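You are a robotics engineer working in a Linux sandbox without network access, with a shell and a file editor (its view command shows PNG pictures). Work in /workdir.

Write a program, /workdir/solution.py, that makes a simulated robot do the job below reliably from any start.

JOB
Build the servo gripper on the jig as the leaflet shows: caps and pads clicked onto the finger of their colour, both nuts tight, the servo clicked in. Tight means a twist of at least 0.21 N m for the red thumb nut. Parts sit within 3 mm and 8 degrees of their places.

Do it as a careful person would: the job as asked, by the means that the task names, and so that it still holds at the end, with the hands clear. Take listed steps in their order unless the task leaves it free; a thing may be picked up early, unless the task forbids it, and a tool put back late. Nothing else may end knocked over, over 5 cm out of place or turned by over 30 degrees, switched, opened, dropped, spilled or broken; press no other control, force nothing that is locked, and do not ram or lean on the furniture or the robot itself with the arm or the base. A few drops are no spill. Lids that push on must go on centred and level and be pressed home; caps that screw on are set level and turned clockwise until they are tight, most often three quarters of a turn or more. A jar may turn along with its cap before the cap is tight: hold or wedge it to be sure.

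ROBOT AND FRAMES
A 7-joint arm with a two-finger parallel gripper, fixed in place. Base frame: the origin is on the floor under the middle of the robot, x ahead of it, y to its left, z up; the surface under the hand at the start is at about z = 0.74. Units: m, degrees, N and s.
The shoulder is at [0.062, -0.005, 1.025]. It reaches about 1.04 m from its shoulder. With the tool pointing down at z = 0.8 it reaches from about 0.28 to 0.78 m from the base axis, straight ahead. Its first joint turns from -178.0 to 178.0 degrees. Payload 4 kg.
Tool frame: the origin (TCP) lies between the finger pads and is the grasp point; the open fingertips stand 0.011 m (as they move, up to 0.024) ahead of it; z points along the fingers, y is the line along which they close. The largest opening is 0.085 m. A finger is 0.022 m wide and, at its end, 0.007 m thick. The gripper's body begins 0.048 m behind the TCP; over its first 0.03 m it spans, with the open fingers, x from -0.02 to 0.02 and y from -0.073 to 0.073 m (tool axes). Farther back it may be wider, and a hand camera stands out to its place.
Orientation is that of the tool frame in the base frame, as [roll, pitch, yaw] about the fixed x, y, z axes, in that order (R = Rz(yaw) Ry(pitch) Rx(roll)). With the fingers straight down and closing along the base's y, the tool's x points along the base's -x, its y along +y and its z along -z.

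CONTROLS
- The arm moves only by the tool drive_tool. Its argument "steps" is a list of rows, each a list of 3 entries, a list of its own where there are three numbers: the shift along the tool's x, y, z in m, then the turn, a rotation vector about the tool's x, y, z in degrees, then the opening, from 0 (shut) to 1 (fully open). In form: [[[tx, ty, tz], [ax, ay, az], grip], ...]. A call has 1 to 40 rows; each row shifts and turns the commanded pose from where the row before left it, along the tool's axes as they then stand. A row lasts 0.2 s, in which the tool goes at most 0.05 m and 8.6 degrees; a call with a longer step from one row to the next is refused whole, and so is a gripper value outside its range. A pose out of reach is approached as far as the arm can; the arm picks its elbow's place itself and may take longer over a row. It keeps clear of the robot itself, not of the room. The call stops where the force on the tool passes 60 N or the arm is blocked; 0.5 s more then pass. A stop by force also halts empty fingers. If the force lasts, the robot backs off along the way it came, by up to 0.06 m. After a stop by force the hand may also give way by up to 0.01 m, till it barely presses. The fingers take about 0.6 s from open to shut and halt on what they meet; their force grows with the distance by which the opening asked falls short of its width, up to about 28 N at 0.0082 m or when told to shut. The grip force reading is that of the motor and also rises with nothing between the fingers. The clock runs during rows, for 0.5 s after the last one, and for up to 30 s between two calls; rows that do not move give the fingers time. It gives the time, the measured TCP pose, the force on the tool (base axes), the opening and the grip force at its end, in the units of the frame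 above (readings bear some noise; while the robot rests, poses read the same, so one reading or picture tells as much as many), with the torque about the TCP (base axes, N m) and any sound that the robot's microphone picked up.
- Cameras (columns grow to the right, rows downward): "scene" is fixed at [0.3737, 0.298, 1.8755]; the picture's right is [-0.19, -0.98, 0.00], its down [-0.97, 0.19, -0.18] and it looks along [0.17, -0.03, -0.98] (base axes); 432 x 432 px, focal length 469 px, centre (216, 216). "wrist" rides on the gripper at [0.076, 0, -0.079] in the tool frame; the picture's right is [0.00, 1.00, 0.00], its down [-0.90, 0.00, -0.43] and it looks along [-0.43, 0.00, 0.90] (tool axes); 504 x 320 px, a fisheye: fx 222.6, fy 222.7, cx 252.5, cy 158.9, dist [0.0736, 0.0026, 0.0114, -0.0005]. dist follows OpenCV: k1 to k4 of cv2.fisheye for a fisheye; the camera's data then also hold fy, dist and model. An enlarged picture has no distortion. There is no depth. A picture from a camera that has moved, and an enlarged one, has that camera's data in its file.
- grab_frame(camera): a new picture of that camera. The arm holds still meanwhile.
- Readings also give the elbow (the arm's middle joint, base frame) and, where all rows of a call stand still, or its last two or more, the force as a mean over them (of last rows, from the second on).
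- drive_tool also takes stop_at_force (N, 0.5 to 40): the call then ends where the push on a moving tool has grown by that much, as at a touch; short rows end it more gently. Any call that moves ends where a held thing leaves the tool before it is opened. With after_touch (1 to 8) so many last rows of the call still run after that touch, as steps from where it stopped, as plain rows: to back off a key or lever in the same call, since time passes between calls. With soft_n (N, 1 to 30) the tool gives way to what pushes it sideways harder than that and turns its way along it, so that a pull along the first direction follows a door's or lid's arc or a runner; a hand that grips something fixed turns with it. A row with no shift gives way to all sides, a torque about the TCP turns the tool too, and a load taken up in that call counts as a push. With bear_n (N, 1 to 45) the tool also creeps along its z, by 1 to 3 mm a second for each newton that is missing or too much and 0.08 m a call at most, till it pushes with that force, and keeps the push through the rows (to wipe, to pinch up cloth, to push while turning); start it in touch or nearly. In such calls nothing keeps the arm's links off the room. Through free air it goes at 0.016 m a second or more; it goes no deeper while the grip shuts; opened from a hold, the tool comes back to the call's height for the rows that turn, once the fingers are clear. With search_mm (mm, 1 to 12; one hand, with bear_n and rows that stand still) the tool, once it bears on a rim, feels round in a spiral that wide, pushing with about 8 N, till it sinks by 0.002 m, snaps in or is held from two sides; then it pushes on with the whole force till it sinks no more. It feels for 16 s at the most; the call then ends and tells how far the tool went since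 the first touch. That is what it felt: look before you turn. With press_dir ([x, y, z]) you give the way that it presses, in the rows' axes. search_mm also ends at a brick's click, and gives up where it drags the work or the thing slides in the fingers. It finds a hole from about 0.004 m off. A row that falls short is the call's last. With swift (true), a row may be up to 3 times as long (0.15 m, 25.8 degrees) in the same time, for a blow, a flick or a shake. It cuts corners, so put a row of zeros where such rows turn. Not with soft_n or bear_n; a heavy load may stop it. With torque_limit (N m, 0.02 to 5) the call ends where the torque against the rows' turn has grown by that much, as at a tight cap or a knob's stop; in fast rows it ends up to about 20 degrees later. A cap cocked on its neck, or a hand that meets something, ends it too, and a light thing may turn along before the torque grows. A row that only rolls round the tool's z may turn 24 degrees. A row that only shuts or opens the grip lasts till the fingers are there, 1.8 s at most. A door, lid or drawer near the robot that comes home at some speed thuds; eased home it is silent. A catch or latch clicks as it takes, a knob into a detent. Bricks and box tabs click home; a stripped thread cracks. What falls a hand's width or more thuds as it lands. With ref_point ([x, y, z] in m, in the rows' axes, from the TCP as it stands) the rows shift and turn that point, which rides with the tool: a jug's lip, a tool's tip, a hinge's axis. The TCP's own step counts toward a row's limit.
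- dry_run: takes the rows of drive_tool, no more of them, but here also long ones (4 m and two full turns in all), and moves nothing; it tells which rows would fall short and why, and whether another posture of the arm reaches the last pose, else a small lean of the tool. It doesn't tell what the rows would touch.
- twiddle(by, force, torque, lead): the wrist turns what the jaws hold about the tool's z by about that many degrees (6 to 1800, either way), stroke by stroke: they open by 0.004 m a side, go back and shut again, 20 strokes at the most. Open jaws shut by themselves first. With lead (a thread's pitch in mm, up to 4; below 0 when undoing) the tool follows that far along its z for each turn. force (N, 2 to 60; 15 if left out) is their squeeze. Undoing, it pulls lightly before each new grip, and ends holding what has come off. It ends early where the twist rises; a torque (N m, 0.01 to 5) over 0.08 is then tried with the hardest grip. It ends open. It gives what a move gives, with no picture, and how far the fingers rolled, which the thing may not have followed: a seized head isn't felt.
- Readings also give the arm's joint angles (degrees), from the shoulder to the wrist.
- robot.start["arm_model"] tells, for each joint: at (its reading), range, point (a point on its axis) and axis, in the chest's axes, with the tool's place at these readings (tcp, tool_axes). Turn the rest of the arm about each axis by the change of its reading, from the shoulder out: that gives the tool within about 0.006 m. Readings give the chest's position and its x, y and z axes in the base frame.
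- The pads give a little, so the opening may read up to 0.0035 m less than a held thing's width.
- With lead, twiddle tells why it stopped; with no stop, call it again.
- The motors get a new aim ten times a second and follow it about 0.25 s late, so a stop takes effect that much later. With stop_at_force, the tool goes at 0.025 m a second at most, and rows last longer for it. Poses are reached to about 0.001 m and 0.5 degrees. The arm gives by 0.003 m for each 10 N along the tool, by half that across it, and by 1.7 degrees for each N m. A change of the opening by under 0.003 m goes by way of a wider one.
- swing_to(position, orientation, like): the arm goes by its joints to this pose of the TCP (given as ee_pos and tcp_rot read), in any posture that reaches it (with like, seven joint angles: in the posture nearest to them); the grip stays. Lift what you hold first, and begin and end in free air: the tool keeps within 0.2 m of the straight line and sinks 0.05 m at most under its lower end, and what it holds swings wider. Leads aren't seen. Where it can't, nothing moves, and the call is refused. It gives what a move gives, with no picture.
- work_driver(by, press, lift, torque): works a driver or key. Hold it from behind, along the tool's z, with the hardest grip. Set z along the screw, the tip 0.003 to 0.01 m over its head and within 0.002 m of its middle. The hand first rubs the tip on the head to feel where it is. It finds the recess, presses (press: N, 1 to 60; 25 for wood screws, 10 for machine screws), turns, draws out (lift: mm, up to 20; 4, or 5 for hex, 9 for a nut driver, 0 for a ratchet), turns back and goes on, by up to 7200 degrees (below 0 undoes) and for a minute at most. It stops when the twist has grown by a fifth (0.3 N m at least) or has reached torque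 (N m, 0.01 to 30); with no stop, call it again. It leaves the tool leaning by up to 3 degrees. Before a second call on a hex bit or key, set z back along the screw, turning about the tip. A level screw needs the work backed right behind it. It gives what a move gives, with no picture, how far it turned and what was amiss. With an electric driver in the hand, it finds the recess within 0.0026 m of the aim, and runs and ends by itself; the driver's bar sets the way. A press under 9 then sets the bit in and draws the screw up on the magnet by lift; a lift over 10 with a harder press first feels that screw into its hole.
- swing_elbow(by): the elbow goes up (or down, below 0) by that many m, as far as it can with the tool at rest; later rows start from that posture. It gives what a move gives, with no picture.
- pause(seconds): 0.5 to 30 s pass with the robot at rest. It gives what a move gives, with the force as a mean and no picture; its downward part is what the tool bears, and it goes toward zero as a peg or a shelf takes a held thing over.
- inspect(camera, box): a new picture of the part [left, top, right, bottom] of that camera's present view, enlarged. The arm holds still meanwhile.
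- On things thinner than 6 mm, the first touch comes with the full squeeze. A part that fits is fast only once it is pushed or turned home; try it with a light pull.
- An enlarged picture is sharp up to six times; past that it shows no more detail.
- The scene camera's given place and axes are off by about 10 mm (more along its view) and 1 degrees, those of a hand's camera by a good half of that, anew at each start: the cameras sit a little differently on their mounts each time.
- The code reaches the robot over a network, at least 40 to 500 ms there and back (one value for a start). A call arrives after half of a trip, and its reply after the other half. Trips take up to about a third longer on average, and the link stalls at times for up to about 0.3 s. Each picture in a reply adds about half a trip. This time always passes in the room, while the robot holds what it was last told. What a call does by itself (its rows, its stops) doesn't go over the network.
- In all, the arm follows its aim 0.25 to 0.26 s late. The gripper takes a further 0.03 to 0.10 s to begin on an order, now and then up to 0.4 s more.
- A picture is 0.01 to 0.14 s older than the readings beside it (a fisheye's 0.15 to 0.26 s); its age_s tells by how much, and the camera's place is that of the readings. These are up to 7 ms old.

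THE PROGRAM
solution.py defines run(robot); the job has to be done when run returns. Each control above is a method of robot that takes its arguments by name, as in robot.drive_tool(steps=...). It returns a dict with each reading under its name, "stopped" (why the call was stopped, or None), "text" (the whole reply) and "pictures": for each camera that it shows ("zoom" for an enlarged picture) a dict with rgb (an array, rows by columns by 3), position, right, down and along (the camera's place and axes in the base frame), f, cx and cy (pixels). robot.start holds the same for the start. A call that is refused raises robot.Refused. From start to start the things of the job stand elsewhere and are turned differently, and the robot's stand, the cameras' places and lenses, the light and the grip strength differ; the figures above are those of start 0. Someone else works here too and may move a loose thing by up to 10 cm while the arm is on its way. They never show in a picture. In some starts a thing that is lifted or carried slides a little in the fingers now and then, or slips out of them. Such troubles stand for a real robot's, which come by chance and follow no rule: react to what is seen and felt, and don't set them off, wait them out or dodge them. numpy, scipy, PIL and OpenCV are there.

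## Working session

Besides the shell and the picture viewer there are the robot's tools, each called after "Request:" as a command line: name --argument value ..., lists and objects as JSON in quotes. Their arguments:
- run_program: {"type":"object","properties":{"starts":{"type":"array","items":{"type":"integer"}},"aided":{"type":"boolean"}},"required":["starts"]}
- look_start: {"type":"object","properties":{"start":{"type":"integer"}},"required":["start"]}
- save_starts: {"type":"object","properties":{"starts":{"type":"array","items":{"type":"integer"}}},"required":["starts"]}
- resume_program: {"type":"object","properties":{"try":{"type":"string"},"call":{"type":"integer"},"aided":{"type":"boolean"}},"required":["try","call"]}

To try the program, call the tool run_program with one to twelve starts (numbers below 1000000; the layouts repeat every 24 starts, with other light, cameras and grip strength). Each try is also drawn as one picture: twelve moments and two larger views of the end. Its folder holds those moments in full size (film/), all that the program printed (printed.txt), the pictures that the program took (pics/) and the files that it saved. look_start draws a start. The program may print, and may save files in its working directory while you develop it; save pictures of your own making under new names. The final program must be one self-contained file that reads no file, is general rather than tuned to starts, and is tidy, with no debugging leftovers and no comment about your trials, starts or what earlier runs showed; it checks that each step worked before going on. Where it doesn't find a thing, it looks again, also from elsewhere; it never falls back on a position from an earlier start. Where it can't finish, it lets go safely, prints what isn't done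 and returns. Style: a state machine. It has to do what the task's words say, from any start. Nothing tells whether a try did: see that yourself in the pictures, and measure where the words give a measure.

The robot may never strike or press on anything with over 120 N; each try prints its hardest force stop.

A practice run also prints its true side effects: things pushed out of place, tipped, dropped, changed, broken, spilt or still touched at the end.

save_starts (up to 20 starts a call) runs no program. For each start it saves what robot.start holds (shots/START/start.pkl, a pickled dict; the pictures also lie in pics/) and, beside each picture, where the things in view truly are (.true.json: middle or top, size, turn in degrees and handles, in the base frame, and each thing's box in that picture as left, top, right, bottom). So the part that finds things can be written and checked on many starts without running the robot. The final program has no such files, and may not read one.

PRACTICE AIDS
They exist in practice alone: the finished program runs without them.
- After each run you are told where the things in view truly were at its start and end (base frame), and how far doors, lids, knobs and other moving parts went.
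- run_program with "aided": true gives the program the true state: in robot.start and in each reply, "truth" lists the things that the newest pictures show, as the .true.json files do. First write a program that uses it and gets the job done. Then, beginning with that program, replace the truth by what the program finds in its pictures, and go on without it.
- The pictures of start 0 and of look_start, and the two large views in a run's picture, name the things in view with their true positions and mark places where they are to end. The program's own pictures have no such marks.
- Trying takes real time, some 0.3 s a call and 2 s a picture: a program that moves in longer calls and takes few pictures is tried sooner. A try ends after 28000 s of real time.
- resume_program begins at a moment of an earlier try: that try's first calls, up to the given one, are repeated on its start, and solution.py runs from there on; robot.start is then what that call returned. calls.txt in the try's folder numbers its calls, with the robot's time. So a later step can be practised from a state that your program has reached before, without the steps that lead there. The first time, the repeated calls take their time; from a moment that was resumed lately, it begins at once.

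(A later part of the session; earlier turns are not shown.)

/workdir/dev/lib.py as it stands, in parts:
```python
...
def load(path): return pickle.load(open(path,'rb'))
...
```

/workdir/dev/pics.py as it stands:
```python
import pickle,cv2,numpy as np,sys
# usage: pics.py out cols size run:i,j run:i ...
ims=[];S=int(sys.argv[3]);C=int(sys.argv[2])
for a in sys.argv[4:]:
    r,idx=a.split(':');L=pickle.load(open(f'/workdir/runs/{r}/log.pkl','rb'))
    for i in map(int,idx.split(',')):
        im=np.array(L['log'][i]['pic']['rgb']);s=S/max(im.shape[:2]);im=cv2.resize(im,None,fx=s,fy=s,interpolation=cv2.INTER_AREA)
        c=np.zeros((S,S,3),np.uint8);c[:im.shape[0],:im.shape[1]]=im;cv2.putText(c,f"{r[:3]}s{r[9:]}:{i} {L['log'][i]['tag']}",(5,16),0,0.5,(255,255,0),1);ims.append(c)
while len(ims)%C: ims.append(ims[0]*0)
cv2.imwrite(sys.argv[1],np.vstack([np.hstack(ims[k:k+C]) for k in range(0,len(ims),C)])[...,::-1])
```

View /workdir/tmp/o.png

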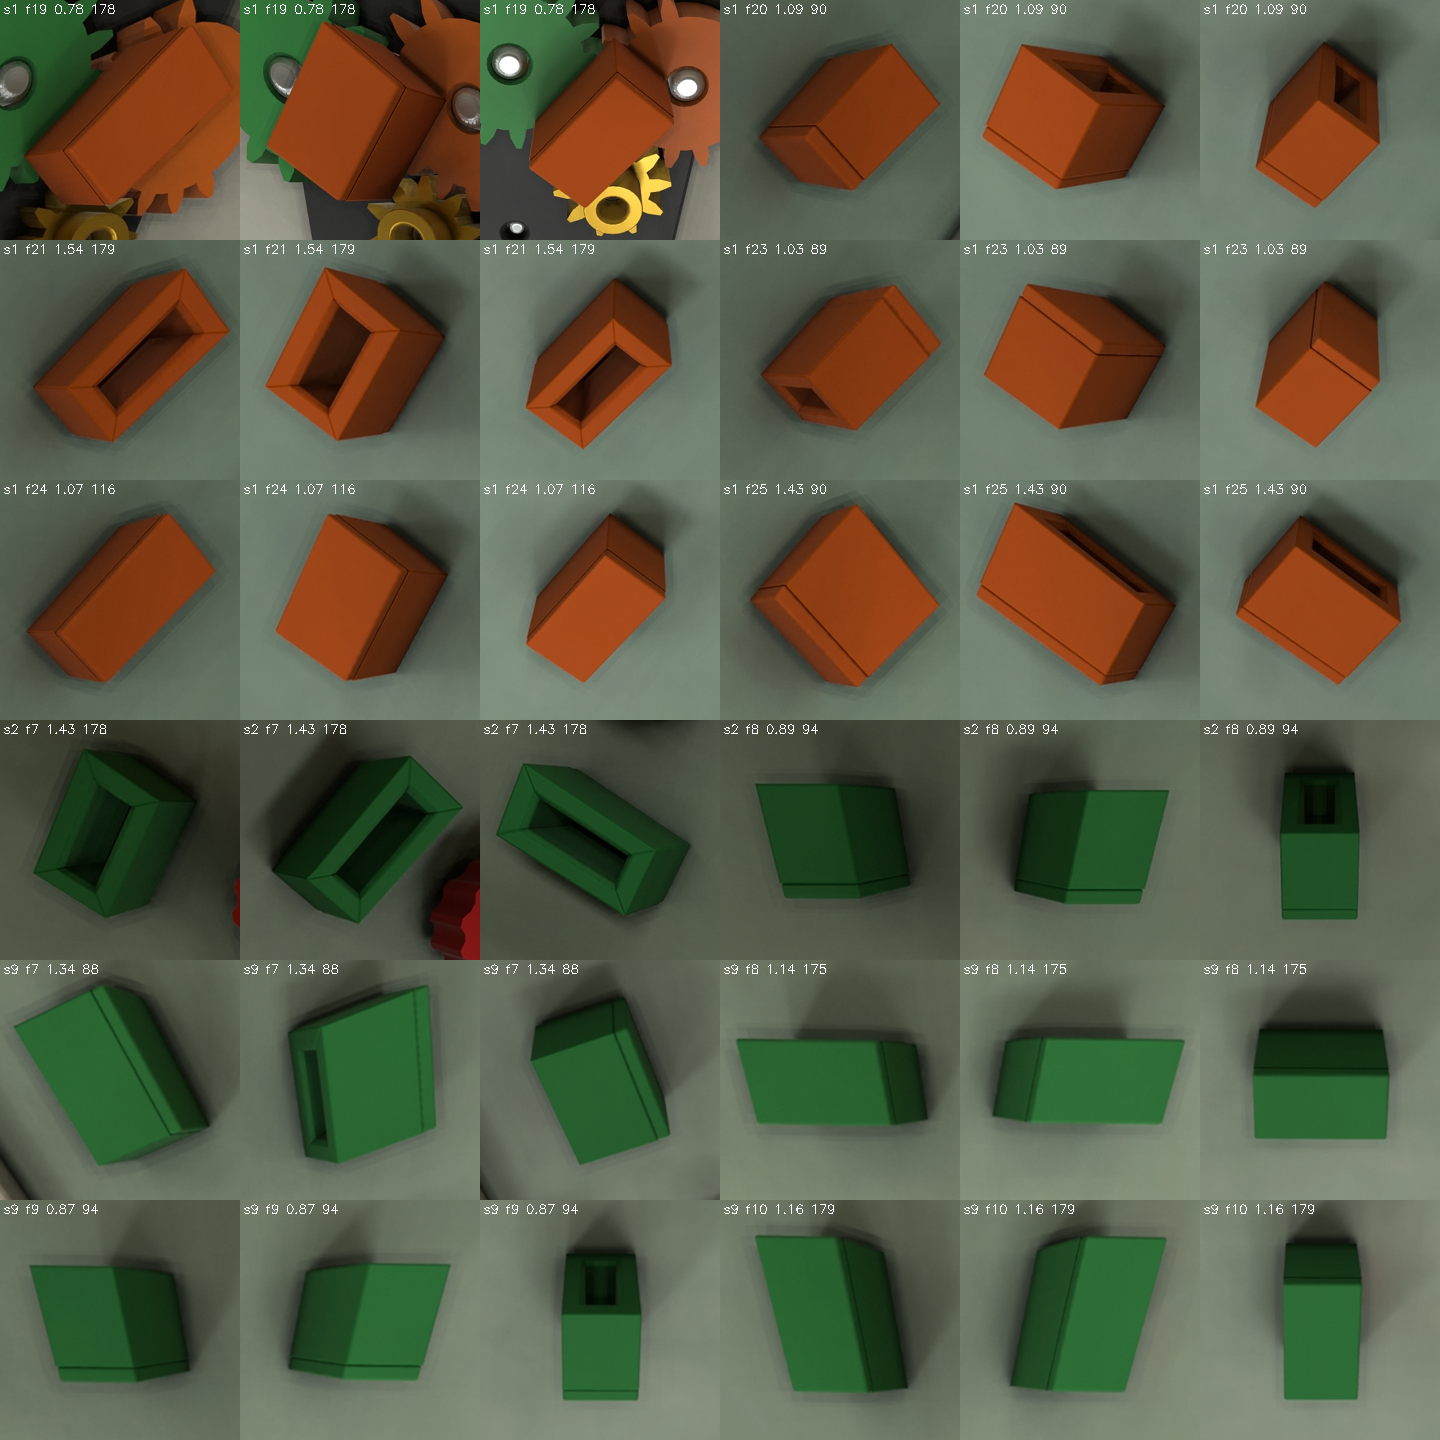

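View /workdir/tmp/o2.png

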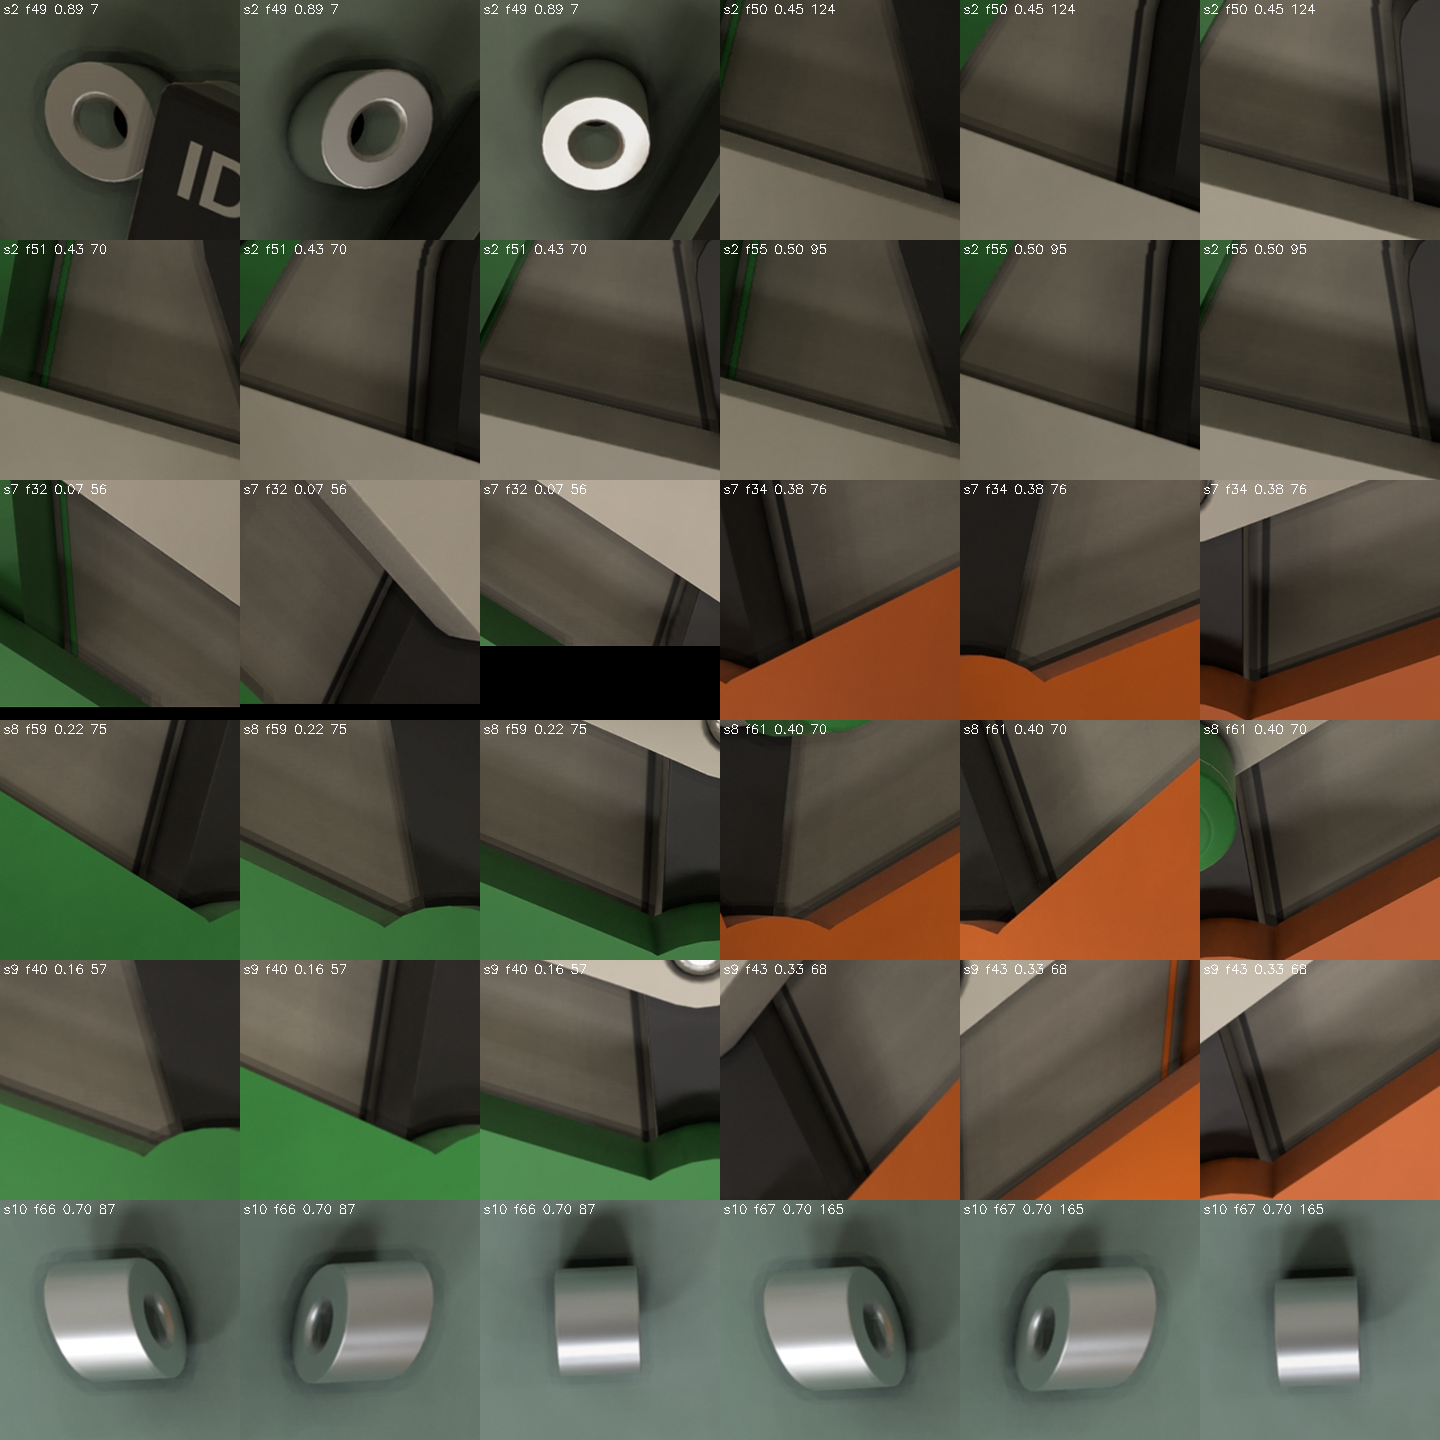

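```bash
cd /workdir && for s in 1 2 7 8 9 10; do echo "--- $s"; awk '/^== 14 /,/^== 16 /' runs/014_start$s/detail.txt | grep -E "^==|FORCED|suspects|fallen_pose|settle|recover|give_up" | cut -c1-130 | head -14; done
```

```text
--- 1
== 14 spacer call 1330 clock 2880.3 real 3791 q [45. 44.  3. 77. -3. 58.  5.]
    settle pic224 share 0.93 score 0.82 at 369.54 -58.36 moved 0.5
    FORCED DROP at 261 -20 43 tilt -16
    suspects pic225 ['234 -70 0', '349 69 35', '342 61 21']
    fallen_pose pic228 fit47 spacer score 0.96 tilt 7 at 235 -69 -2 spot 234 -70 0
    settle pic229 share 0.98 score 1.00 at 234.12 -69.57 moved 1.6
== 15 spacer call 1374 clock 2958.8 real 3896 q [53. 47.  3. 74. -3. 60. -5.]
    settle pic232 share 0.71 score 0.92 at 119.61 -44.17 moved 0.4
    FORCED DROP at 112 -46 24 tilt 0
    suspects pic233 ['150 -48 0', '62 50 8', '-38 18 8']
    fallen_pose pic236 fit48 spacer score 0.97 tilt 7 at 149 -47 -2 spot 149 -49 0
    settle pic237 share 0.93 score 1.00 at 149.25 -47.78 moved 1.4
== 16 cover call 1417 clock 3038.2 real 3999 q [ 54.  30.   1. 109.  -1.  42.   8.]
--- 2
== 14 spacer call 1361 clock 3027.9 real 4091 q [26. 49.  4. 66. -3. 64.  6.]
    settle pic211 share 0.91 score 0.83 at 216.38 38.28 moved 1.3
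    FORCED DROP at 105 60 55 tilt 2
    suspects pic212 ['18 -76 18', '145 61 1', '-50 75 8']
    fallen_pose pic215 fit49 spacer score 0.89 tilt 7 at 143 63 -2 spot 142 62 1
    settle pic216 share 0.90 score 0.84 at 375.85 15.44 moved 2.5
    settle pic217 share 0.91 score 0.80 at 315.64 -14.25 moved 1.0
== 15 spacer call 1422 clock 3133.1 real 4245 q [34. 48.  6. 70. -4. 62.  1.]
    suspects pic220 ['-53 77 8', '-39 18 8', '14 -83 18']
    fallen_pose pic223 fit50 spacer score 0.45 tilt 124 at -41 71 6 spot -53 77 8
  recover
    fallen_pose pic226 fit51 spacer score 0.43 tilt 70 at -44 75 12 spot -41 71 6
    fallen_pose pic229 fit52 spacer score 0.43 tilt 70 at -43 74 12 spot -44 75 12
    fallen_pose pic232 fit53 spacer score 0.36 tilt 71 at -44 74 12 spot -43 74 12
--- 7
== 14 spacer call 962 clock 2062.2 real 2907 q [33. 41.  8. 92. -7. 48.  6.]
    settle pic161 share 0.93 score 0.89 at 281.75 -11.03 moved 3.7
    FORCED DROP at 229 6 27 tilt 0
    suspects pic162 ['225 7 0', '39 23 8', '39 -11 8']
    fallen_pose pic165 fit31 spacer score 0.96 tilt 3 at 225 7 -2 spot 225 7 0
    settle pic166 share 0.93 score 1.00 at 225.09 6.89 moved 0.6
== 15 spacer call 1006 clock 2134.9 real 3013 q [54. 47.  6. 73. -5. 61. -4.]
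    settle pic169 share 0.91 score 0.76 at 262.45 -118.08 moved 0.5
    FORCED DROP at 7 -81 49 tilt 0
    suspects pic170 ['-60 48 8', '-36 20 8', '36 21 8']
    fallen_pose pic173 fit32 spacer score 0.07 tilt 56 at -46 37 23 spot -60 48 8
    fallen_pose pic176 fit33 spacer score 0.18 tilt 61 at -39 21 6 spot -36 20 8
    fallen_pose pic179 fit34 spacer score 0.38 tilt 76 at 39 21 5 spot 36 21 8
  recover
--- 8
== 14 spacer call 1555 clock 3280.3 real 4556 q [21. 54.  4. 64. -3. 62.  2.]
    settle pic261 share 0.90 score 0.82 at 140.69 36.71 moved 0.8
    FORCED DROP at 6 78 49 tilt 0
    suspects pic262 ['-38 19 8', '-58 28 8', '37 19 8']
    fallen_pose pic265 fit59 spacer score 0.22 tilt 75 at -38 20 6 spot -38 19 8
    fallen_pose pic268 fit60 spacer score 0.20 tilt 123 at -43 34 26 spot -58 28 8
    fallen_pose pic271 fit61 spacer score 0.40 tilt 70 at 38 20 5 spot 37 19 8
  recover
    fallen_pose pic274 fit62 spacer score 0.41 tilt 69 at 38 21 8 spot 38 20 5
  recover
    fallen_pose pic277 fit63 spacer score 0.28 tilt 59 at 39 24 11 spot 38 21 8
    suspects pic278 ['-38 20 8', '36 21 8', '-53 78 8']
    fallen_pose pic281 fit64 spacer score 0.16 tilt 75 at -37 21 10 spot -38 20 8
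    fallen_pose pic284 fit65 spacer score 0.18 tilt 63 at -44 76 17 spot -53 78 8
--- 9
== 14 spacer call 1219 clock 2563.0 real 3480 q [30. 47.  4. 70. -3. 62.  3.]
    settle pic189 share 0.90 score 0.83 at 157.14 67.88 moved 0.2
    FORCED DROP at 6 78 61 tilt -11
    suspects pic190 ['-38 19 8', '-54 77 8', '-61 30 8']
    fallen_pose pic193 fit40 spacer score 0.16 tilt 57 at -36 20 9 spot -38 19 8
    fallen_pose pic196 fit41 spacer score 0.17 tilt 62 at -43 76 19 spot -54 77 8
    fallen_pose pic199 fit42 spacer score 0.21 tilt 59 at -59 33 3 spot -61 30 8
    suspects pic200 ['-54 78 8', '-38 19 8', '-62 45 8']
    suspects pic201 ['-39 20 8', '-60 30 8', '38 20 8']
    fallen_pose pic204 fit43 spacer score 0.33 tilt 68 at 42 27 19 spot 38 20 8
    suspects pic205 ['39 20 8', '51 74 8', '-39 23 8']
    fallen_pose pic208 fit44 spacer score 0.71 tilt 3 at 18 75 16 spot 51 74 8
    fallen_pose pic211 fit45 spacer score 0.97 tilt 7 at 149 46 -2 spot 150 45 -2
    settle pic212 share 0.89 score 1.00 at 148.50 45.87 moved 1.0
--- 10
== 14 spacer call 1737 clock 4063.4 real 5209 q [-8. 42. 10. 90. -9. 49.  8.]
    settle pic269 share 0.90 score 0.91 at 437.59 170.42 moved 0.5
    FORCED DROP at 382 159 25 tilt 0
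    suspects pic270 ['209 334 -0', '366 165 -0', '212 319 -0']
    fallen_pose pic273 fit66 spacer score 0.70 tilt 87 at 365 165 -0 spot 365 165 -0
    fallen_pose pic276 fit67 spacer score 0.70 tilt 165 at 366 166 -1 spot 365 165 -0
    fallen_pose pic279 fit68 spacer score 0.72 tilt 166 at 345 197 -1 spot 345 195 9
    fallen_pose pic282 fit69 spacer score 0.70 tilt 165 at 330 193 -2 spot 330 195 3
    fallen_pose pic285 fit70 spacer score 0.70 tilt 168 at 332 193 -2 spot 330 195 2
    fallen_pose pic288 fit71 spacer score 0.71 tilt 167 at 329 194 -1 spot 330 195 4
    fallen_pose pic291 fit72 spacer score 0.70 tilt 168 at 331 194 -1 spot 330 195 2
    fallen_pose pic294 fit73 spacer score 0.71 tilt 166 at 331 195 -1 spot 330 195 8
    fallen_pose pic297 fit74 spacer score 0.72 tilt 166 at 303 213 -1 spot 300 210 8
    fallen_pose pic300 fit75 spacer score 0.71 tilt 163 at 301 210 -1 spot 300 210 7
```

```bash
cd /workdir && python3 dev/pics.py tmp/o.png 3 480 014_start2:215,218,219,220 014_start7:170 014_start8:262 014_start9:190,206,208
```

```text
(no output)
```

View /workdir/tmp/o.png

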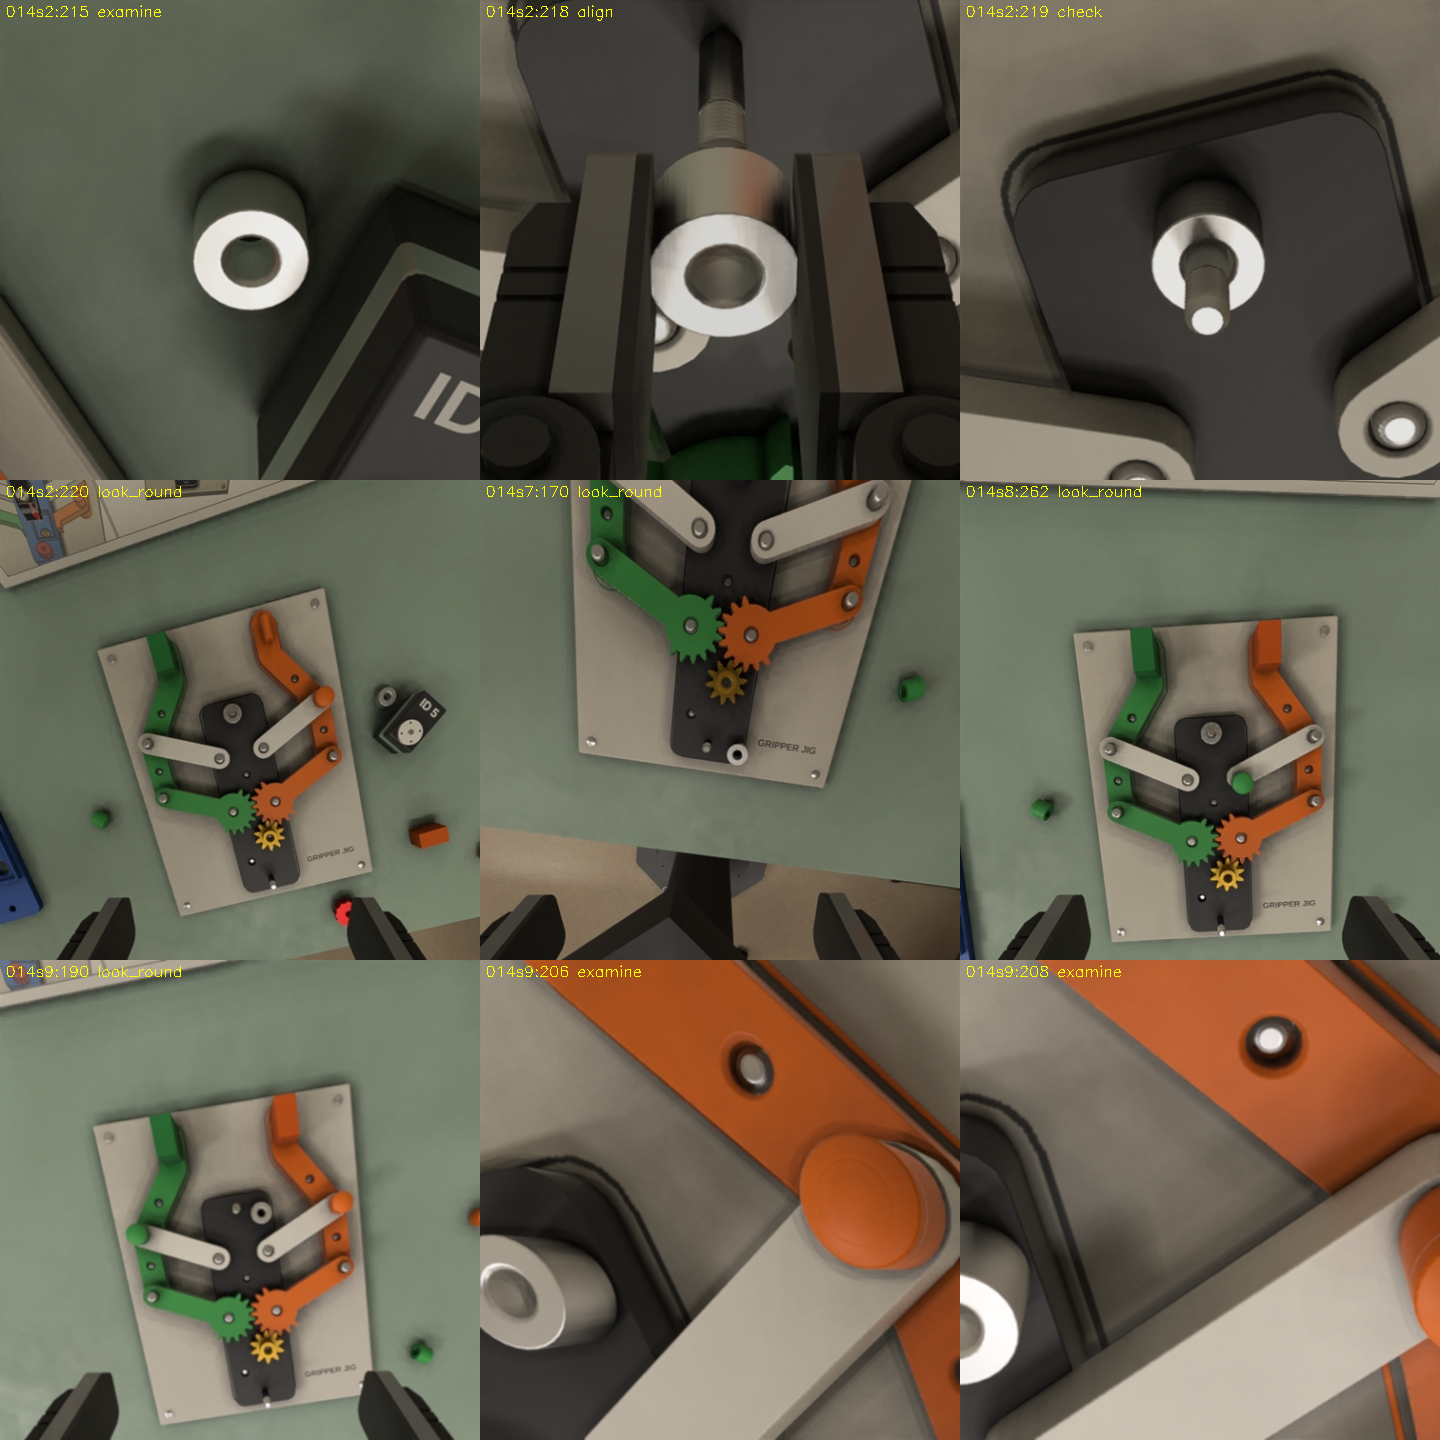

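```bash
cd /workdir && for s in 1 2 7 8 9 10 11; do echo "--- $s"; grep -n -E "passed|blocked|over 60|stopped in row|REFUSED|fell short|out of reach|thud|pop|crack" runs/014_start$s/detail.txt | cut -c1-330 | head -8; done; grep -n -B8 -m1 "stops so far" runs/014_start10/detail.txt | cut -c1-260;  grep -n -B8 -m1 "stops so far" runs/014_start1/detail.txt | cut -c1-260
```

```text
--- 1
162:   #139 284s d1 F[-1.1 -1.4 0.5] Tz -0.03 g0.0 at[271 528 795] aim[0.0 0.0 0.0 0.0 0.0 0.0] q7 -17 stopped in row 1: the held thing left the tool; the commanded pose is now the measured one
217:   #180 366s d13 F[0.6 -0.1 -0.7] Tz 0.01 g0.2 at[336 636 796] aim[0.0 0.0 0.0 0.0 0.0 0.0] q7 -38 stopped in row 8: the held thing left the tool; the commanded pose is now the measured one
770:   #610 1248s d1 F[0.1 -0.4 0.4] Tz 0.00 g0.1 at[281 543 796] aim[0.0 0.0 0.0 0.0 0.0 0.0] q7 -7 stopped in row 1: the held thing left the tool; the commanded pose is now the measured one
911:   #716 1464s d33 F[0.4 0.1 -0.4] Tz 0.03 g0.0 at[247 494 797] aim[0.0 0.0 0.0 0.0 0.0 0.0] q7 62 stopped in row 1: the held thing left the tool; the commanded pose is now the measured one
1461:   #1150 2482s d16 F[0.1 3.4 0.2] Tz 0.08 g28.6 rel[-80.8 -37.8 -58.0 -0.2 1.6 -9.6] aim[0.0 0.0 0.0 0.0 0.0 0.0] q7 -48 stops so far: 1 / stopped in row 14: the arm was blocked (hand on something outside); the commanded pose is no
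1532:   #1208 2615s d16 F[-0.2 3.8 1.4] Tz 0.03 g27.6 rel[-84.1 -31.5 -52.9 -3.4 4.1 -16.4] aim[0.0 0.0 0.0 0.0 0.0 0.0] q7 -49 stops so far: 2 / stopped in row 13: the arm was blocked (hand on something outside); the commanded pose is no
1919:   #1505 3242s d14 F[-1.8 -1.7 0.3] Tz -0.06 g27.3 rel[0.2 1.4 -0.2 -0.1 0.2 95.7] aim[0.0 0.0 0.0 0.0 0.0 0.0] q7 -56 stops so far: 2 / stopped in row 14: the torque grew by the amount asked; the commanded pose is now the measur
2068:   #1626 3550s d14 F[0.3 -1.2 -0.1] Tz -0.03 g27.3 rel[-0.7 -0.1 0.7 0.0 0.1 173.5] aim[0.0 0.0 0.0 0.0 0.0 0.0] q7 128 stops so far: 2 / stopped in row 2: the torque grew by the amount asked; the commanded pose is now the measure
--- 2
693:   REFUSED swing_to it found no way there; nothing moved
910:   #711 1534s d1 F[0.5 -0.1 0.4] Tz 0.02 g0.0 at[614 111 799] aim[0.0 0.0 0.0 0.0 0.0 0.0] q7 33 stopped in row 1: the held thing left the tool; the commanded pose is now the measured one
2120:   #1678 3796s d13 F[-1.2 0.9 -0.1] Tz -0.11 g27.0 rel[0.0 -0.3 1.6 -0.3 -0.2 64.8] aim[0.0 0.0 0.0 0.0 0.0 0.0] q7 -47 stopped in row 13: the torque grew by the amount asked; the commanded pose is now the measured one
2238:   #1774 4011s d13 F[2.0 1.5 0.1] Tz -0.08 g27.3 rel[0.1 -0.5 1.0 0.0 -0.0 65.9] aim[0.0 0.0 0.0 0.0 0.0 0.0] q7 -32 stopped in row 13: the torque grew by the amount asked; the commanded pose is now the measured one
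2308:   #1825 4106s d1 F[-0.9 0.1 0.2] Tz 0.00 g38.2 rel[0.3 -0.5 0.0 -0.1 -0.1 -0.2] aim[0.3 -0.5 -0.2 -0.1 -0.1 -0.2] q7 23 heard: pop
--- 7
136:   #116 227s d1 F[1.1 0.5 -0.3] Tz 0.02 g0.0 at[434 236 796] aim[0.0 0.0 0.0 0.0 0.0 0.0] q7 23 stopped in row 1: the held thing left the tool; the commanded pose is now the measured one
862:   #667 1349s d2 F[-0.3 0.7 -0.8] Tz -0.01 g36.0 at[327 344 833] aim[-1.0 -0.7 0.7 0.1 -0.2 -0.2] q7 4 heard: thud
865:   #668 1350s d1 F[0.3 -0.1 -0.1] Tz -0.01 g36.0 at[327 344 834] aim[-1.1 -1.1 0.4 -0.1 -0.1 -0.2] q7 4 heard: thud
1031:   REFUSED swing_to it found no way there; nothing moved
1116:   REFUSED swing_to it found no way there; nothing moved
1122:   REFUSED swing_to it found no way there; nothing moved
1585:   #1238 2701s d14 F[0.2 -1.1 0.4] Tz 0.00 g27.4 rel[-1.0 0.3 0.6 0.3 -0.6 52.3] aim[0.0 0.0 0.0 0.0 0.0 0.0] q7 -39 stopped in row 13: the torque grew by the amount asked; the commanded pose is now the measured one
1686:   #1321 2887s d14 F[-1.2 -0.6 0.7] Tz -0.07 g27.0 rel[-0.5 0.1 1.1 0.4 0.3 -170.2] aim[0.0 0.0 0.0 0.0 0.0 0.0] q7 119 stopped in row 3: the torque grew by the amount asked; the commanded pose is now the measured one
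--- 8
575:   #428 792s d1 F[-0.3 -0.6 0.6] Tz 0.03 g0.3 at[548 198 802] aim[0.0 0.0 0.0 0.0 0.0 0.0] q7 1 stopped in row 1: the held thing left the tool; the commanded pose is now the measured one
724:   #544 1012s d28 F[-0.3 0.0 0.1] Tz 0.03 g0.0 at[628 192 792] aim[0.0 0.0 0.0 0.0 0.0 0.0] q7 -40 stopped in row 26: the held thing left the tool; the commanded pose is now the measured one
2298:   #1782 3690s d3 F[-0.4 -0.3 1.0] Tz -0.02 g56.4 rel[-1.0 -0.3 -7.5 -0.8 3.1 -0.8] aim[0.0 0.0 0.0 0.0 0.0 0.0] q7 -4 the tool went since the first touch: [-0.0013, -0.0008, -0.0041] / stopped in row 3: it sank and bears again, 
2437:   #1897 3932s d13 F[-0.1 -0.1 0.2] Tz 0.01 g27.2 rel[-0.6 1.1 1.4 0.1 -0.1 55.6] aim[0.0 0.0 0.0 0.0 0.0 0.0] q7 -37 stopped in row 12: the torque grew by the amount asked; the commanded pose is now the measured one
2533:   #1975 4095s d14 F[0.4 1.0 0.1] Tz -0.14 g27.0 rel[0.1 0.4 1.1 0.0 -0.2 54.9] aim[0.0 0.0 0.0 0.0 0.0 0.0] q7 -30 stopped in row 14: the torque grew by the amount asked; the commanded pose is now the measured one
--- 9
1135:   REFUSED swing_to it found no way there; nothing moved
1871:   #1463 3030s d14 F[-0.2 -0.1 0.2] Tz 0.03 g27.3 rel[-0.1 0.3 -0.3 0.5 -0.0 100.9] aim[0.0 0.0 0.0 0.0 0.0 0.0] q7 -71 stopped in row 14: the torque grew by the amount asked; the commanded pose is now the measured one
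1993:   #1564 3250s d14 F[0.5 0.3 1.1] Tz -0.05 g27.6 rel[-0.0 0.1 2.6 -0.0 -0.1 -165.9] aim[0.0 0.0 0.0 0.0 0.0 0.0] q7 122 stopped in row 3: the torque grew by the amount asked; the commanded pose is now the measured one
--- 10
163:   REFUSED swing_to it found no way there; nothing moved
370:   #292 608s d21 F[-0.1 0.2 -0.3] Tz 0.01 g0.0 at[386 -61 824] aim[0.0 0.0 0.0 0.0 0.0 0.0] q7 -108 stopped in row 11: the held thing left the tool; the commanded pose is now the measured one
430:   #339 719s d8 F[0.9 1.6 -0.6] Tz 0.03 g0.0 at[548 -63 805] aim[0.0 0.0 0.0 0.0 0.0 0.0] q7 3 stopped in row 1: the held thing left the tool; the commanded pose is now the measured one
813:   REFUSED swing_to it found no way there; nothing moved
983:   REFUSED swing_to it found no way there; nothing moved
1015:   REFUSED swing_to it found no way there; nothing moved
1021:   REFUSED swing_to it found no way there; nothing moved
1027:   REFUSED swing_to it found no way there; nothing moved
--- 11
2854-   #2235 5158s d12 F[0.2 -0.3 -0.1] Tz 0.00 g39.4 rel[-2.1 0.4 -16.3 -0.1 -0.0 0.2] aim[-0.6 0.1 -0.0 -0.0 -0.0 0.1] q7 -0 
2855-   #2236 5159s d1 F[-1.0 -0.3 -0.7] Tz -0.03 g39.4 rel[1.0 0.7 -16.8 0.1 0.1 -0.4] aim[0.5 0.3 -0.3 0.1 0.1 -0.2] q7 1 
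2856-   #2237 5160s d1 F[0.3 -0.2 0.1] Tz -0.03 g39.4 rel[-0.2 0.6 -16.3 0.1 0.1 -0.4] aim[-0.2 0.6 -0.1 0.1 0.1 -0.4] q7 1 
2857-   #2238 5162s d7 F[0.4 0.2 0.0] Tz 0.01 g39.4 rel[0.8 -1.0 -0.3 0.1 0.0 -0.4] aim[0.8 -1.0 -0.3 0.1 0.0 -0.4] q7 1 
2858-   #2239 5164s d1 F[0.2 -0.5 -0.1] Tz -0.01 g27.1 rel[0.7 -0.8 -0.6 -0.0 0.1 0.0] aim[0.7 -0.8 -0.6 -0.0 0.1 0.0] q7 0 
2859-   #2240 5165s d4 F[0.1 -1.0 -0.8] Tz 0.01 g27.1 rel[-14.2 0.9 -26.9 -0.0 0.1 0.0] aim[-0.1 0.4 -0.4 -0.0 0.1 0.0] q7 -0 
2860-  park
2861-   #2241 5172s d24 F[0.5 0.8 0.2] Tz -0.01 g27.1 at[410 -167 796] aim[1.3 0.8 0.4 0.1 0.1 -0.2] q7 88 
2862:   #2242 5174s d6 F[0.5 0.1 0.1] Tz -0.02 g27.1 at[413 -172 782] aim[0.0 0.0 0.0 0.0 0.0 0.0] q7 90 the forearm leant on something, up to 69 N / hardest press of base, trunk or arm so far: 69 N / stops so far: 
1453-   #1142 2462s pause F[0.3 0.7 0.3] Tz 0.01 g85.3 at[594 176 825] aim[1.9 0.6 0.6 -0.1 0.0 -0.1] q7 -1 
1454-   #1144 2465s d9 F[0.7 0.2 0.1] Tz 0.00 g85.3 at[620 28 825] aim[0.1 -0.7 0.3 -0.1 0.0 -0.1] q7 14 
1455-   #1145 2466s pause F[0.4 0.4 -0.3] Tz -0.01 g85.3 at[620 28 825] aim[0.1 -0.8 0.3 -0.1 0.0 -0.1] q7 14 
1456-   #1147 2470s d8 F[-0.1 0.2 -0.2] Tz 0.01 g85.3 at[689 118 822] aim[0.1 -0.7 -1.0 -0.1 0.0 -0.1] q7 5 
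1457-   #1148 2471s pause F[0.6 0.8 0.1] Tz 0.02 g85.3 at[689 118 822] aim[0.1 -0.6 -1.1 -0.1 0.0 -0.1] q7 5 
1458-    fallen_pose pic195 fit38 orange cap score 1.50 tilt 178 at 410 11 -0 spot 420 30 8
1459-  rescue
1460-  pick builds=False cost 34.6 lean 28 twist -75 open 28 hold [0 0]
1461:   #1150 2482s d16 F[0.1 3.4 0.2] Tz 0.08 g28.6 rel[-80.8 -37.8 -58.0 -0.2 1.6 -9.6] aim[0.0 0.0 0.0 0.0 0.0 0.0] q7 -48 stops so far: 1 / stopped in row 14: the arm was blocked (hand on something outside); the commanded pose is no
```

```bash
cd /workdir && python3 - <<'E'
import json
seen={}
for s in (0,1,2):
  for c in ('scene','wrist'):
    for t in json.load(open(f'shots/{s}/pics/000_{c}.true.json'))['things']:
        seen.setdefault(t['name'],t)
for n,t in seen.items(): print(n,{k:v for k,v in t.items() if k in('size','top','centre')})
E
```

```text
black palm plate {'centre': [0.524, 0.331, 0.759], 'size': [0.056, 0.186, 0.038]}
orange finger {'centre': [0.503, -0.003, 0.754], 'size': [0.054, 0.144, 0.028]}
orange gear arm {'centre': [0.719, 0.017, 0.745], 'size': [0.09, 0.058, 0.01]}
white link {'centre': [0.65, -0.093, 0.745], 'size': [0.083, 0.018, 0.01]}
green finger {'centre': [0.612, 0.562, 0.754], 'size': [0.054, 0.144, 0.028]}
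green gear arm {'centre': [0.73, 0.421, 0.745], 'size': [0.09, 0.058, 0.01]}
brass pinion {'centre': [0.535, -0.206, 0.749], 'size': [0.028, 0.029, 0.019]}
blue cover plate {'centre': [0.565, 0.437, 0.747], 'size': [0.056, 0.186, 0.014]}
metal spacer {'centre': [0.732, -0.114, 0.746], 'size': [0.016, 0.016, 0.012]}
orange retaining cap {'centre': [0.628, 0.017, 0.747], 'size': [0.016, 0.016, 0.014]}
orange fingertip pad {'centre': [0.464, 0.25, 0.75], 'size': [0.016, 0.028, 0.021]}
green retaining cap {'centre': [0.427, -0.149, 0.747], 'size': [0.016, 0.016, 0.014]}
green fingertip pad {'centre': [0.515, 0.142, 0.75], 'size': [0.016, 0.028, 0.021]}
```

```bash
cd /workdir && sed -n '2835,2875p' runs/014_start10/detail.txt | cut -c1-330; grep -n "^#\?2241\|^2241\|^ *2241" runs/014_start10/calls.txt | cut -c1-200; grep -c "left the tool" runs/014_*/detail.txt; grep -c "^  pick" runs/014_*/detail.txt; sed -n '1461,1470p' runs/014_start1/detail.txt | cut -c1-330
```

```text
  look_round
   #2221 5114s pause F[0.5 0.5 0.1] Tz 0.01 g85.1 at[339 -109 939] aim[-0.7 -0.0 1.4 0.1 0.2 -0.2] q7 18 
    suspects pic343 ['249 -147 -0']
  choose
  unwind
   #2223 5120s d13 F[-0.3 -0.3 0.2] Tz 0.00 g85.1 at[439 123 1040] aim[-2.0 -2.3 0.3 -0.2 -0.1 -0.1] q7 14 
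   #2224 5124s swing_to F[-0.4 -0.2 0.3] Tz 0.01 g85.1 at[441 121 1040] aim[-0.0 0.5 0.1 -0.0 -0.1 -0.1] q7 0 
  choose
  examine
   #2225 5128s d16 F[-0.4 0.5 -0.4] Tz -0.01 g85.1 at[297 -136 819] aim[0.1 1.2 0.2 0.1 -0.1 -0.2] q7 14 
   #2226 5129s pause F[-0.4 0.1 0.4] Tz 0.01 g85.1 at[297 -136 819] aim[0.1 1.2 0.1 0.1 -0.1 -0.2] q7 14 
   #2228 5134s d17 F[0.5 0.0 0.0] Tz -0.02 g85.1 at[308 -95 872] aim[0.1 -0.4 -1.7 0.0 -0.2 0.2] q7 77 
   #2229 5135s pause F[0.2 0.1 0.1] Tz -0.03 g85.1 at[308 -95 872] aim[0.1 -0.5 -1.6 0.0 -0.2 0.2] q7 77 
   #2231 5142s d29 F[0.6 -0.7 -0.5] Tz -0.05 g85.1 at[269 -165 871] aim[0.4 0.2 -0.1 -0.1 -0.3 -0.4] q7 -67 
   #2232 5144s pause F[0.1 0.0 -0.4] Tz 0.02 g85.1 at[269 -165 871] aim[0.4 0.2 -0.1 -0.1 -0.3 0.0] q7 -68 
    fallen_pose pic346 fit83 thumb nut score 1.44 tilt 179 at 249 -146 -2 spot 249 -146 -0
  rescue
  pick builds=False cost 36.2 lean 28 twist -14 open 40 hold [0 0]
   #2234 5155s d16 F[-0.1 -0.4 0.2] Tz -0.01 g39.4 rel[0.2 0.7 -76.1 -0.1 -0.0 0.2] aim[0.2 0.7 -1.1 -0.1 -0.0 0.2] q7 -1 
   #2235 5158s d12 F[0.2 -0.3 -0.1] Tz 0.00 g39.4 rel[-2.1 0.4 -16.3 -0.1 -0.0 0.2] aim[-0.6 0.1 -0.0 -0.0 -0.0 0.1] q7 -0 
   #2236 5159s d1 F[-1.0 -0.3 -0.7] Tz -0.03 g39.4 rel[1.0 0.7 -16.8 0.1 0.1 -0.4] aim[0.5 0.3 -0.3 0.1 0.1 -0.2] q7 1 
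   #2237 5160s d1 F[0.3 -0.2 0.1] Tz -0.03 g39.4 rel[-0.2 0.6 -16.3 0.1 0.1 -0.4] aim[-0.2 0.6 -0.1 0.1 0.1 -0.4] q7 1 
   #2238 5162s d7 F[0.4 0.2 0.0] Tz 0.01 g39.4 rel[0.8 -1.0 -0.3 0.1 0.0 -0.4] aim[0.8 -1.0 -0.3 0.1 0.0 -0.4] q7 1 
   #2239 5164s d1 F[0.2 -0.5 -0.1] Tz -0.01 g27.1 rel[0.7 -0.8 -0.6 -0.0 0.1 0.0] aim[0.7 -0.8 -0.6 -0.0 0.1 0.0] q7 0 
   #2240 5165s d4 F[0.1 -1.0 -0.8] Tz 0.01 g27.1 rel[-14.2 0.9 -26.9 -0.0 0.1 0.0] aim[-0.1 0.4 -0.4 -0.0 0.1 0.0] q7 -0 
  park
   #2241 5172s d24 F[0.5 0.8 0.2] Tz -0.01 g27.1 at[410 -167 796] aim[1.3 0.8 0.4 0.1 0.1 -0.2] q7 88 
   #2242 5174s d6 F[0.5 0.1 0.1] Tz -0.02 g27.1 at[413 -172 782] aim[0.0 0.0 0.0 0.0 0.0 0.0] q7 90 the forearm leant on something, up to 69 N / hardest press of base, trunk or arm so far: 69 N / stops so far: 
   #2243 5175s d1 F[-1.1 -0.1 -0.6] Tz -0.01 g41.3 at[413 -172 782] aim[-0.1 0.2 0.1 0.0 0.0 0.0] q7 90 the forearm leant on something, up to 15 N / hardest press of base, trunk or arm so far: 69 N / stops so far: 
   #2244 5177s d5 F[0.3 -0.5 -0.3] Tz 0.02 g41.3 at[380 -222 829] aim[-0.7 1.0 -0.8 0.0 0.0 0.0] q7 93 hardest press of base, trunk or arm so far: 69 N / stops so far: 1
  choose
  unwind
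   #2245 5181s d17 F[-0.6 -0.4 -0.2] Tz 0.01 g41.3 at[440 121 1042] aim[0.4 -0.7 -2.0 0.2 0.4 0.2] q7 63 hardest press of base, trunk or arm so far: 69 N / stops so far: 1
   #2246 5186s swing_to F[0.3 -0.3 0.4] Tz 0.01 g41.3 at[441 121 1040] aim[0.0 -0.1 0.3 0.2 0.1 0.1] q7 -0 hardest press of base, trunk or arm so far: 69 N / stops so far: 1
  choose
  examine
   #2247 5190s d17 F[-0.1 -0.3 1.1] Tz 0.01 g85.1 at[318 -194 829] aim[-0.5 0.4 1.1 -0.1 0.1 0.3] q7 26 hardest press of base, trunk or arm so far: 69 N / stops so far: 1
   #2248 5191s pause F[0.9 -0.2 -0.1] Tz 0.00 g85.1 at[318 -194 829] aim[-0.4 0.3 1.1 -0.1 0.1 0.3] q7 26 hardest press of base, trunk or arm so far: 69 N / stops so far: 1
   #2250 5194s d9 F[-0.3 -0.3 0.1] Tz 0.02 g85.1 at[379 -48 830] aim[-0.7 0.7 -0.1 -0.1 0.1 0.3] q7 -2 hardest press of base, trunk or arm so far: 69 N / stops so far: 1
   #2251 5196s pause F[-1.2 -0.1 -0.4] Tz -0.02 g85.1 at[379 -48 830] aim[-0.7 0.7 -0.1 -0.1 0.1 0.3] q7 -2 hardest press of base, trunk or arm so far: 69 N / stops so far: 1
   #2253 5199s d8 F[0.2 0.5 0.0] Tz 0.00 g85.1 at[429 -155 825] aim[-0.4 0.7 0.8 -0.0 -0.0 0.1] q7 13 hardest press of base, trunk or arm so far: 69 N / stops so far: 1
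2241:2241 5191.4 s inspect
runs/014_start1/detail.txt:4
runs/014_start10/detail.txt:3
runs/014_start11/detail.txt:0
runs/014_start2/detail.txt:1
runs/014_start5/detail.txt:0
runs/014_start7/detail.txt:1
runs/014_start8/detail.txt:2
runs/014_start9/detail.txt:0
runs/014_start1/detail.txt:73
runs/014_start10/detail.txt:104
runs/014_start11/detail.txt:10
runs/014_start2/detail.txt:79
runs/014_start5/detail.txt:4
runs/014_start7/detail.txt:52
runs/014_start8/detail.txt:80
runs/014_start9/detail.txt:71
   #1150 2482s d16 F[0.1 3.4 0.2] Tz 0.08 g28.6 rel[-80.8 -37.8 -58.0 -0.2 1.6 -9.6] aim[0.0 0.0 0.0 0.0 0.0 0.0] q7 -48 stops so far: 1 / stopped in row 14: the arm was blocked (hand on something outside); the commanded pose is no
  recover
   #1151 2484s d5 F[0.2 0.3 -0.6] Tz 0.02 g28.6 at[676 158 889] aim[2.4 1.8 -0.4 0.9 -1.9 1.1] q7 -50 stops so far: 1
  choose
  examine
   #1152 2488s d14 F[0.3 0.2 0.4] Tz -0.01 g85.2 at[571 173 818] aim[-0.4 -1.7 -0.3 1.8 -0.5 1.3] q7 -1 stops so far: 1
   #1153 2489s pause F[-0.8 -0.8 0.5] Tz 0.01 g85.2 at[571 173 818] aim[-0.4 -1.7 -0.3 1.8 -0.5 1.4] q7 -1 stops so far: 1
   #1155 2493s d9 F[0.3 0.9 0.1] Tz -0.02 g85.2 at[596 22 813] aim[-3.4 -1.1 4.3 1.8 -0.5 1.4] q7 14 stops so far: 1
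   #1156 2494s pause F[-1.6 -0.3 0.3] Tz -0.01 g85.2 at[596 22 813] aim[-3.4 -1.2 4.2 1.8 -0.5 1.4] q7 14 stops so far: 1
   #1158 2497s d8 F[0.0 -0.3 0.6] Tz -0.05 g85.2 at[666 112 811] aim[-1.8 -1.2 2.1 1.8 -0.5 1.4] q7 6 stops so far: 1
```

```bash
cd /workdir && python3 dev/pics.py tmp/o.png 3 480 014_start1:192,193,194 && python3 - <<'E'
import cv2,glob
a=cv2.imread('/workdir/tmp/o.png')
fs=sorted(glob.glob('/workdir/runs/014_start10/film/*'));print(fs)
b=[cv2.resize(cv2.imread(f),(720,int(720*cv2.imread(f).shape[0]/cv2.imread(f).shape[1]))) for f in (fs[-3],sorted(glob.glob('/workdir/runs/014_start1/film/*'))[7])]
import numpy as np
cv2.imwrite('/workdir/tmp/o.png',np.vstack([a,np.hstack(b)]))
E
```

```text
['/workdir/runs/014_start10/film/00_0s.png', '/workdir/runs/014_start10/film/01_100s.png', '/workdir/runs/014_start10/film/02_273s.png', '/workdir/runs/014_start10/film/03_536s.png', '/workdir/runs/014_start10/film/04_914s.png', '/workdir/runs/014_start10/film/05_1413s.png', '/workdir/runs/014_start10/film/06_1938s.png', '/workdir/runs/014_start10/film/07_2948s.png', '/workdir/runs/014_start10/film/08_3449s.png', '/workdir/runs/014_start10/film/09_4028s.png', '/workdir/runs/014_start10/film/10_4950s.png', '/workdir/runs/014_start10/film/11_5597s.png']
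```

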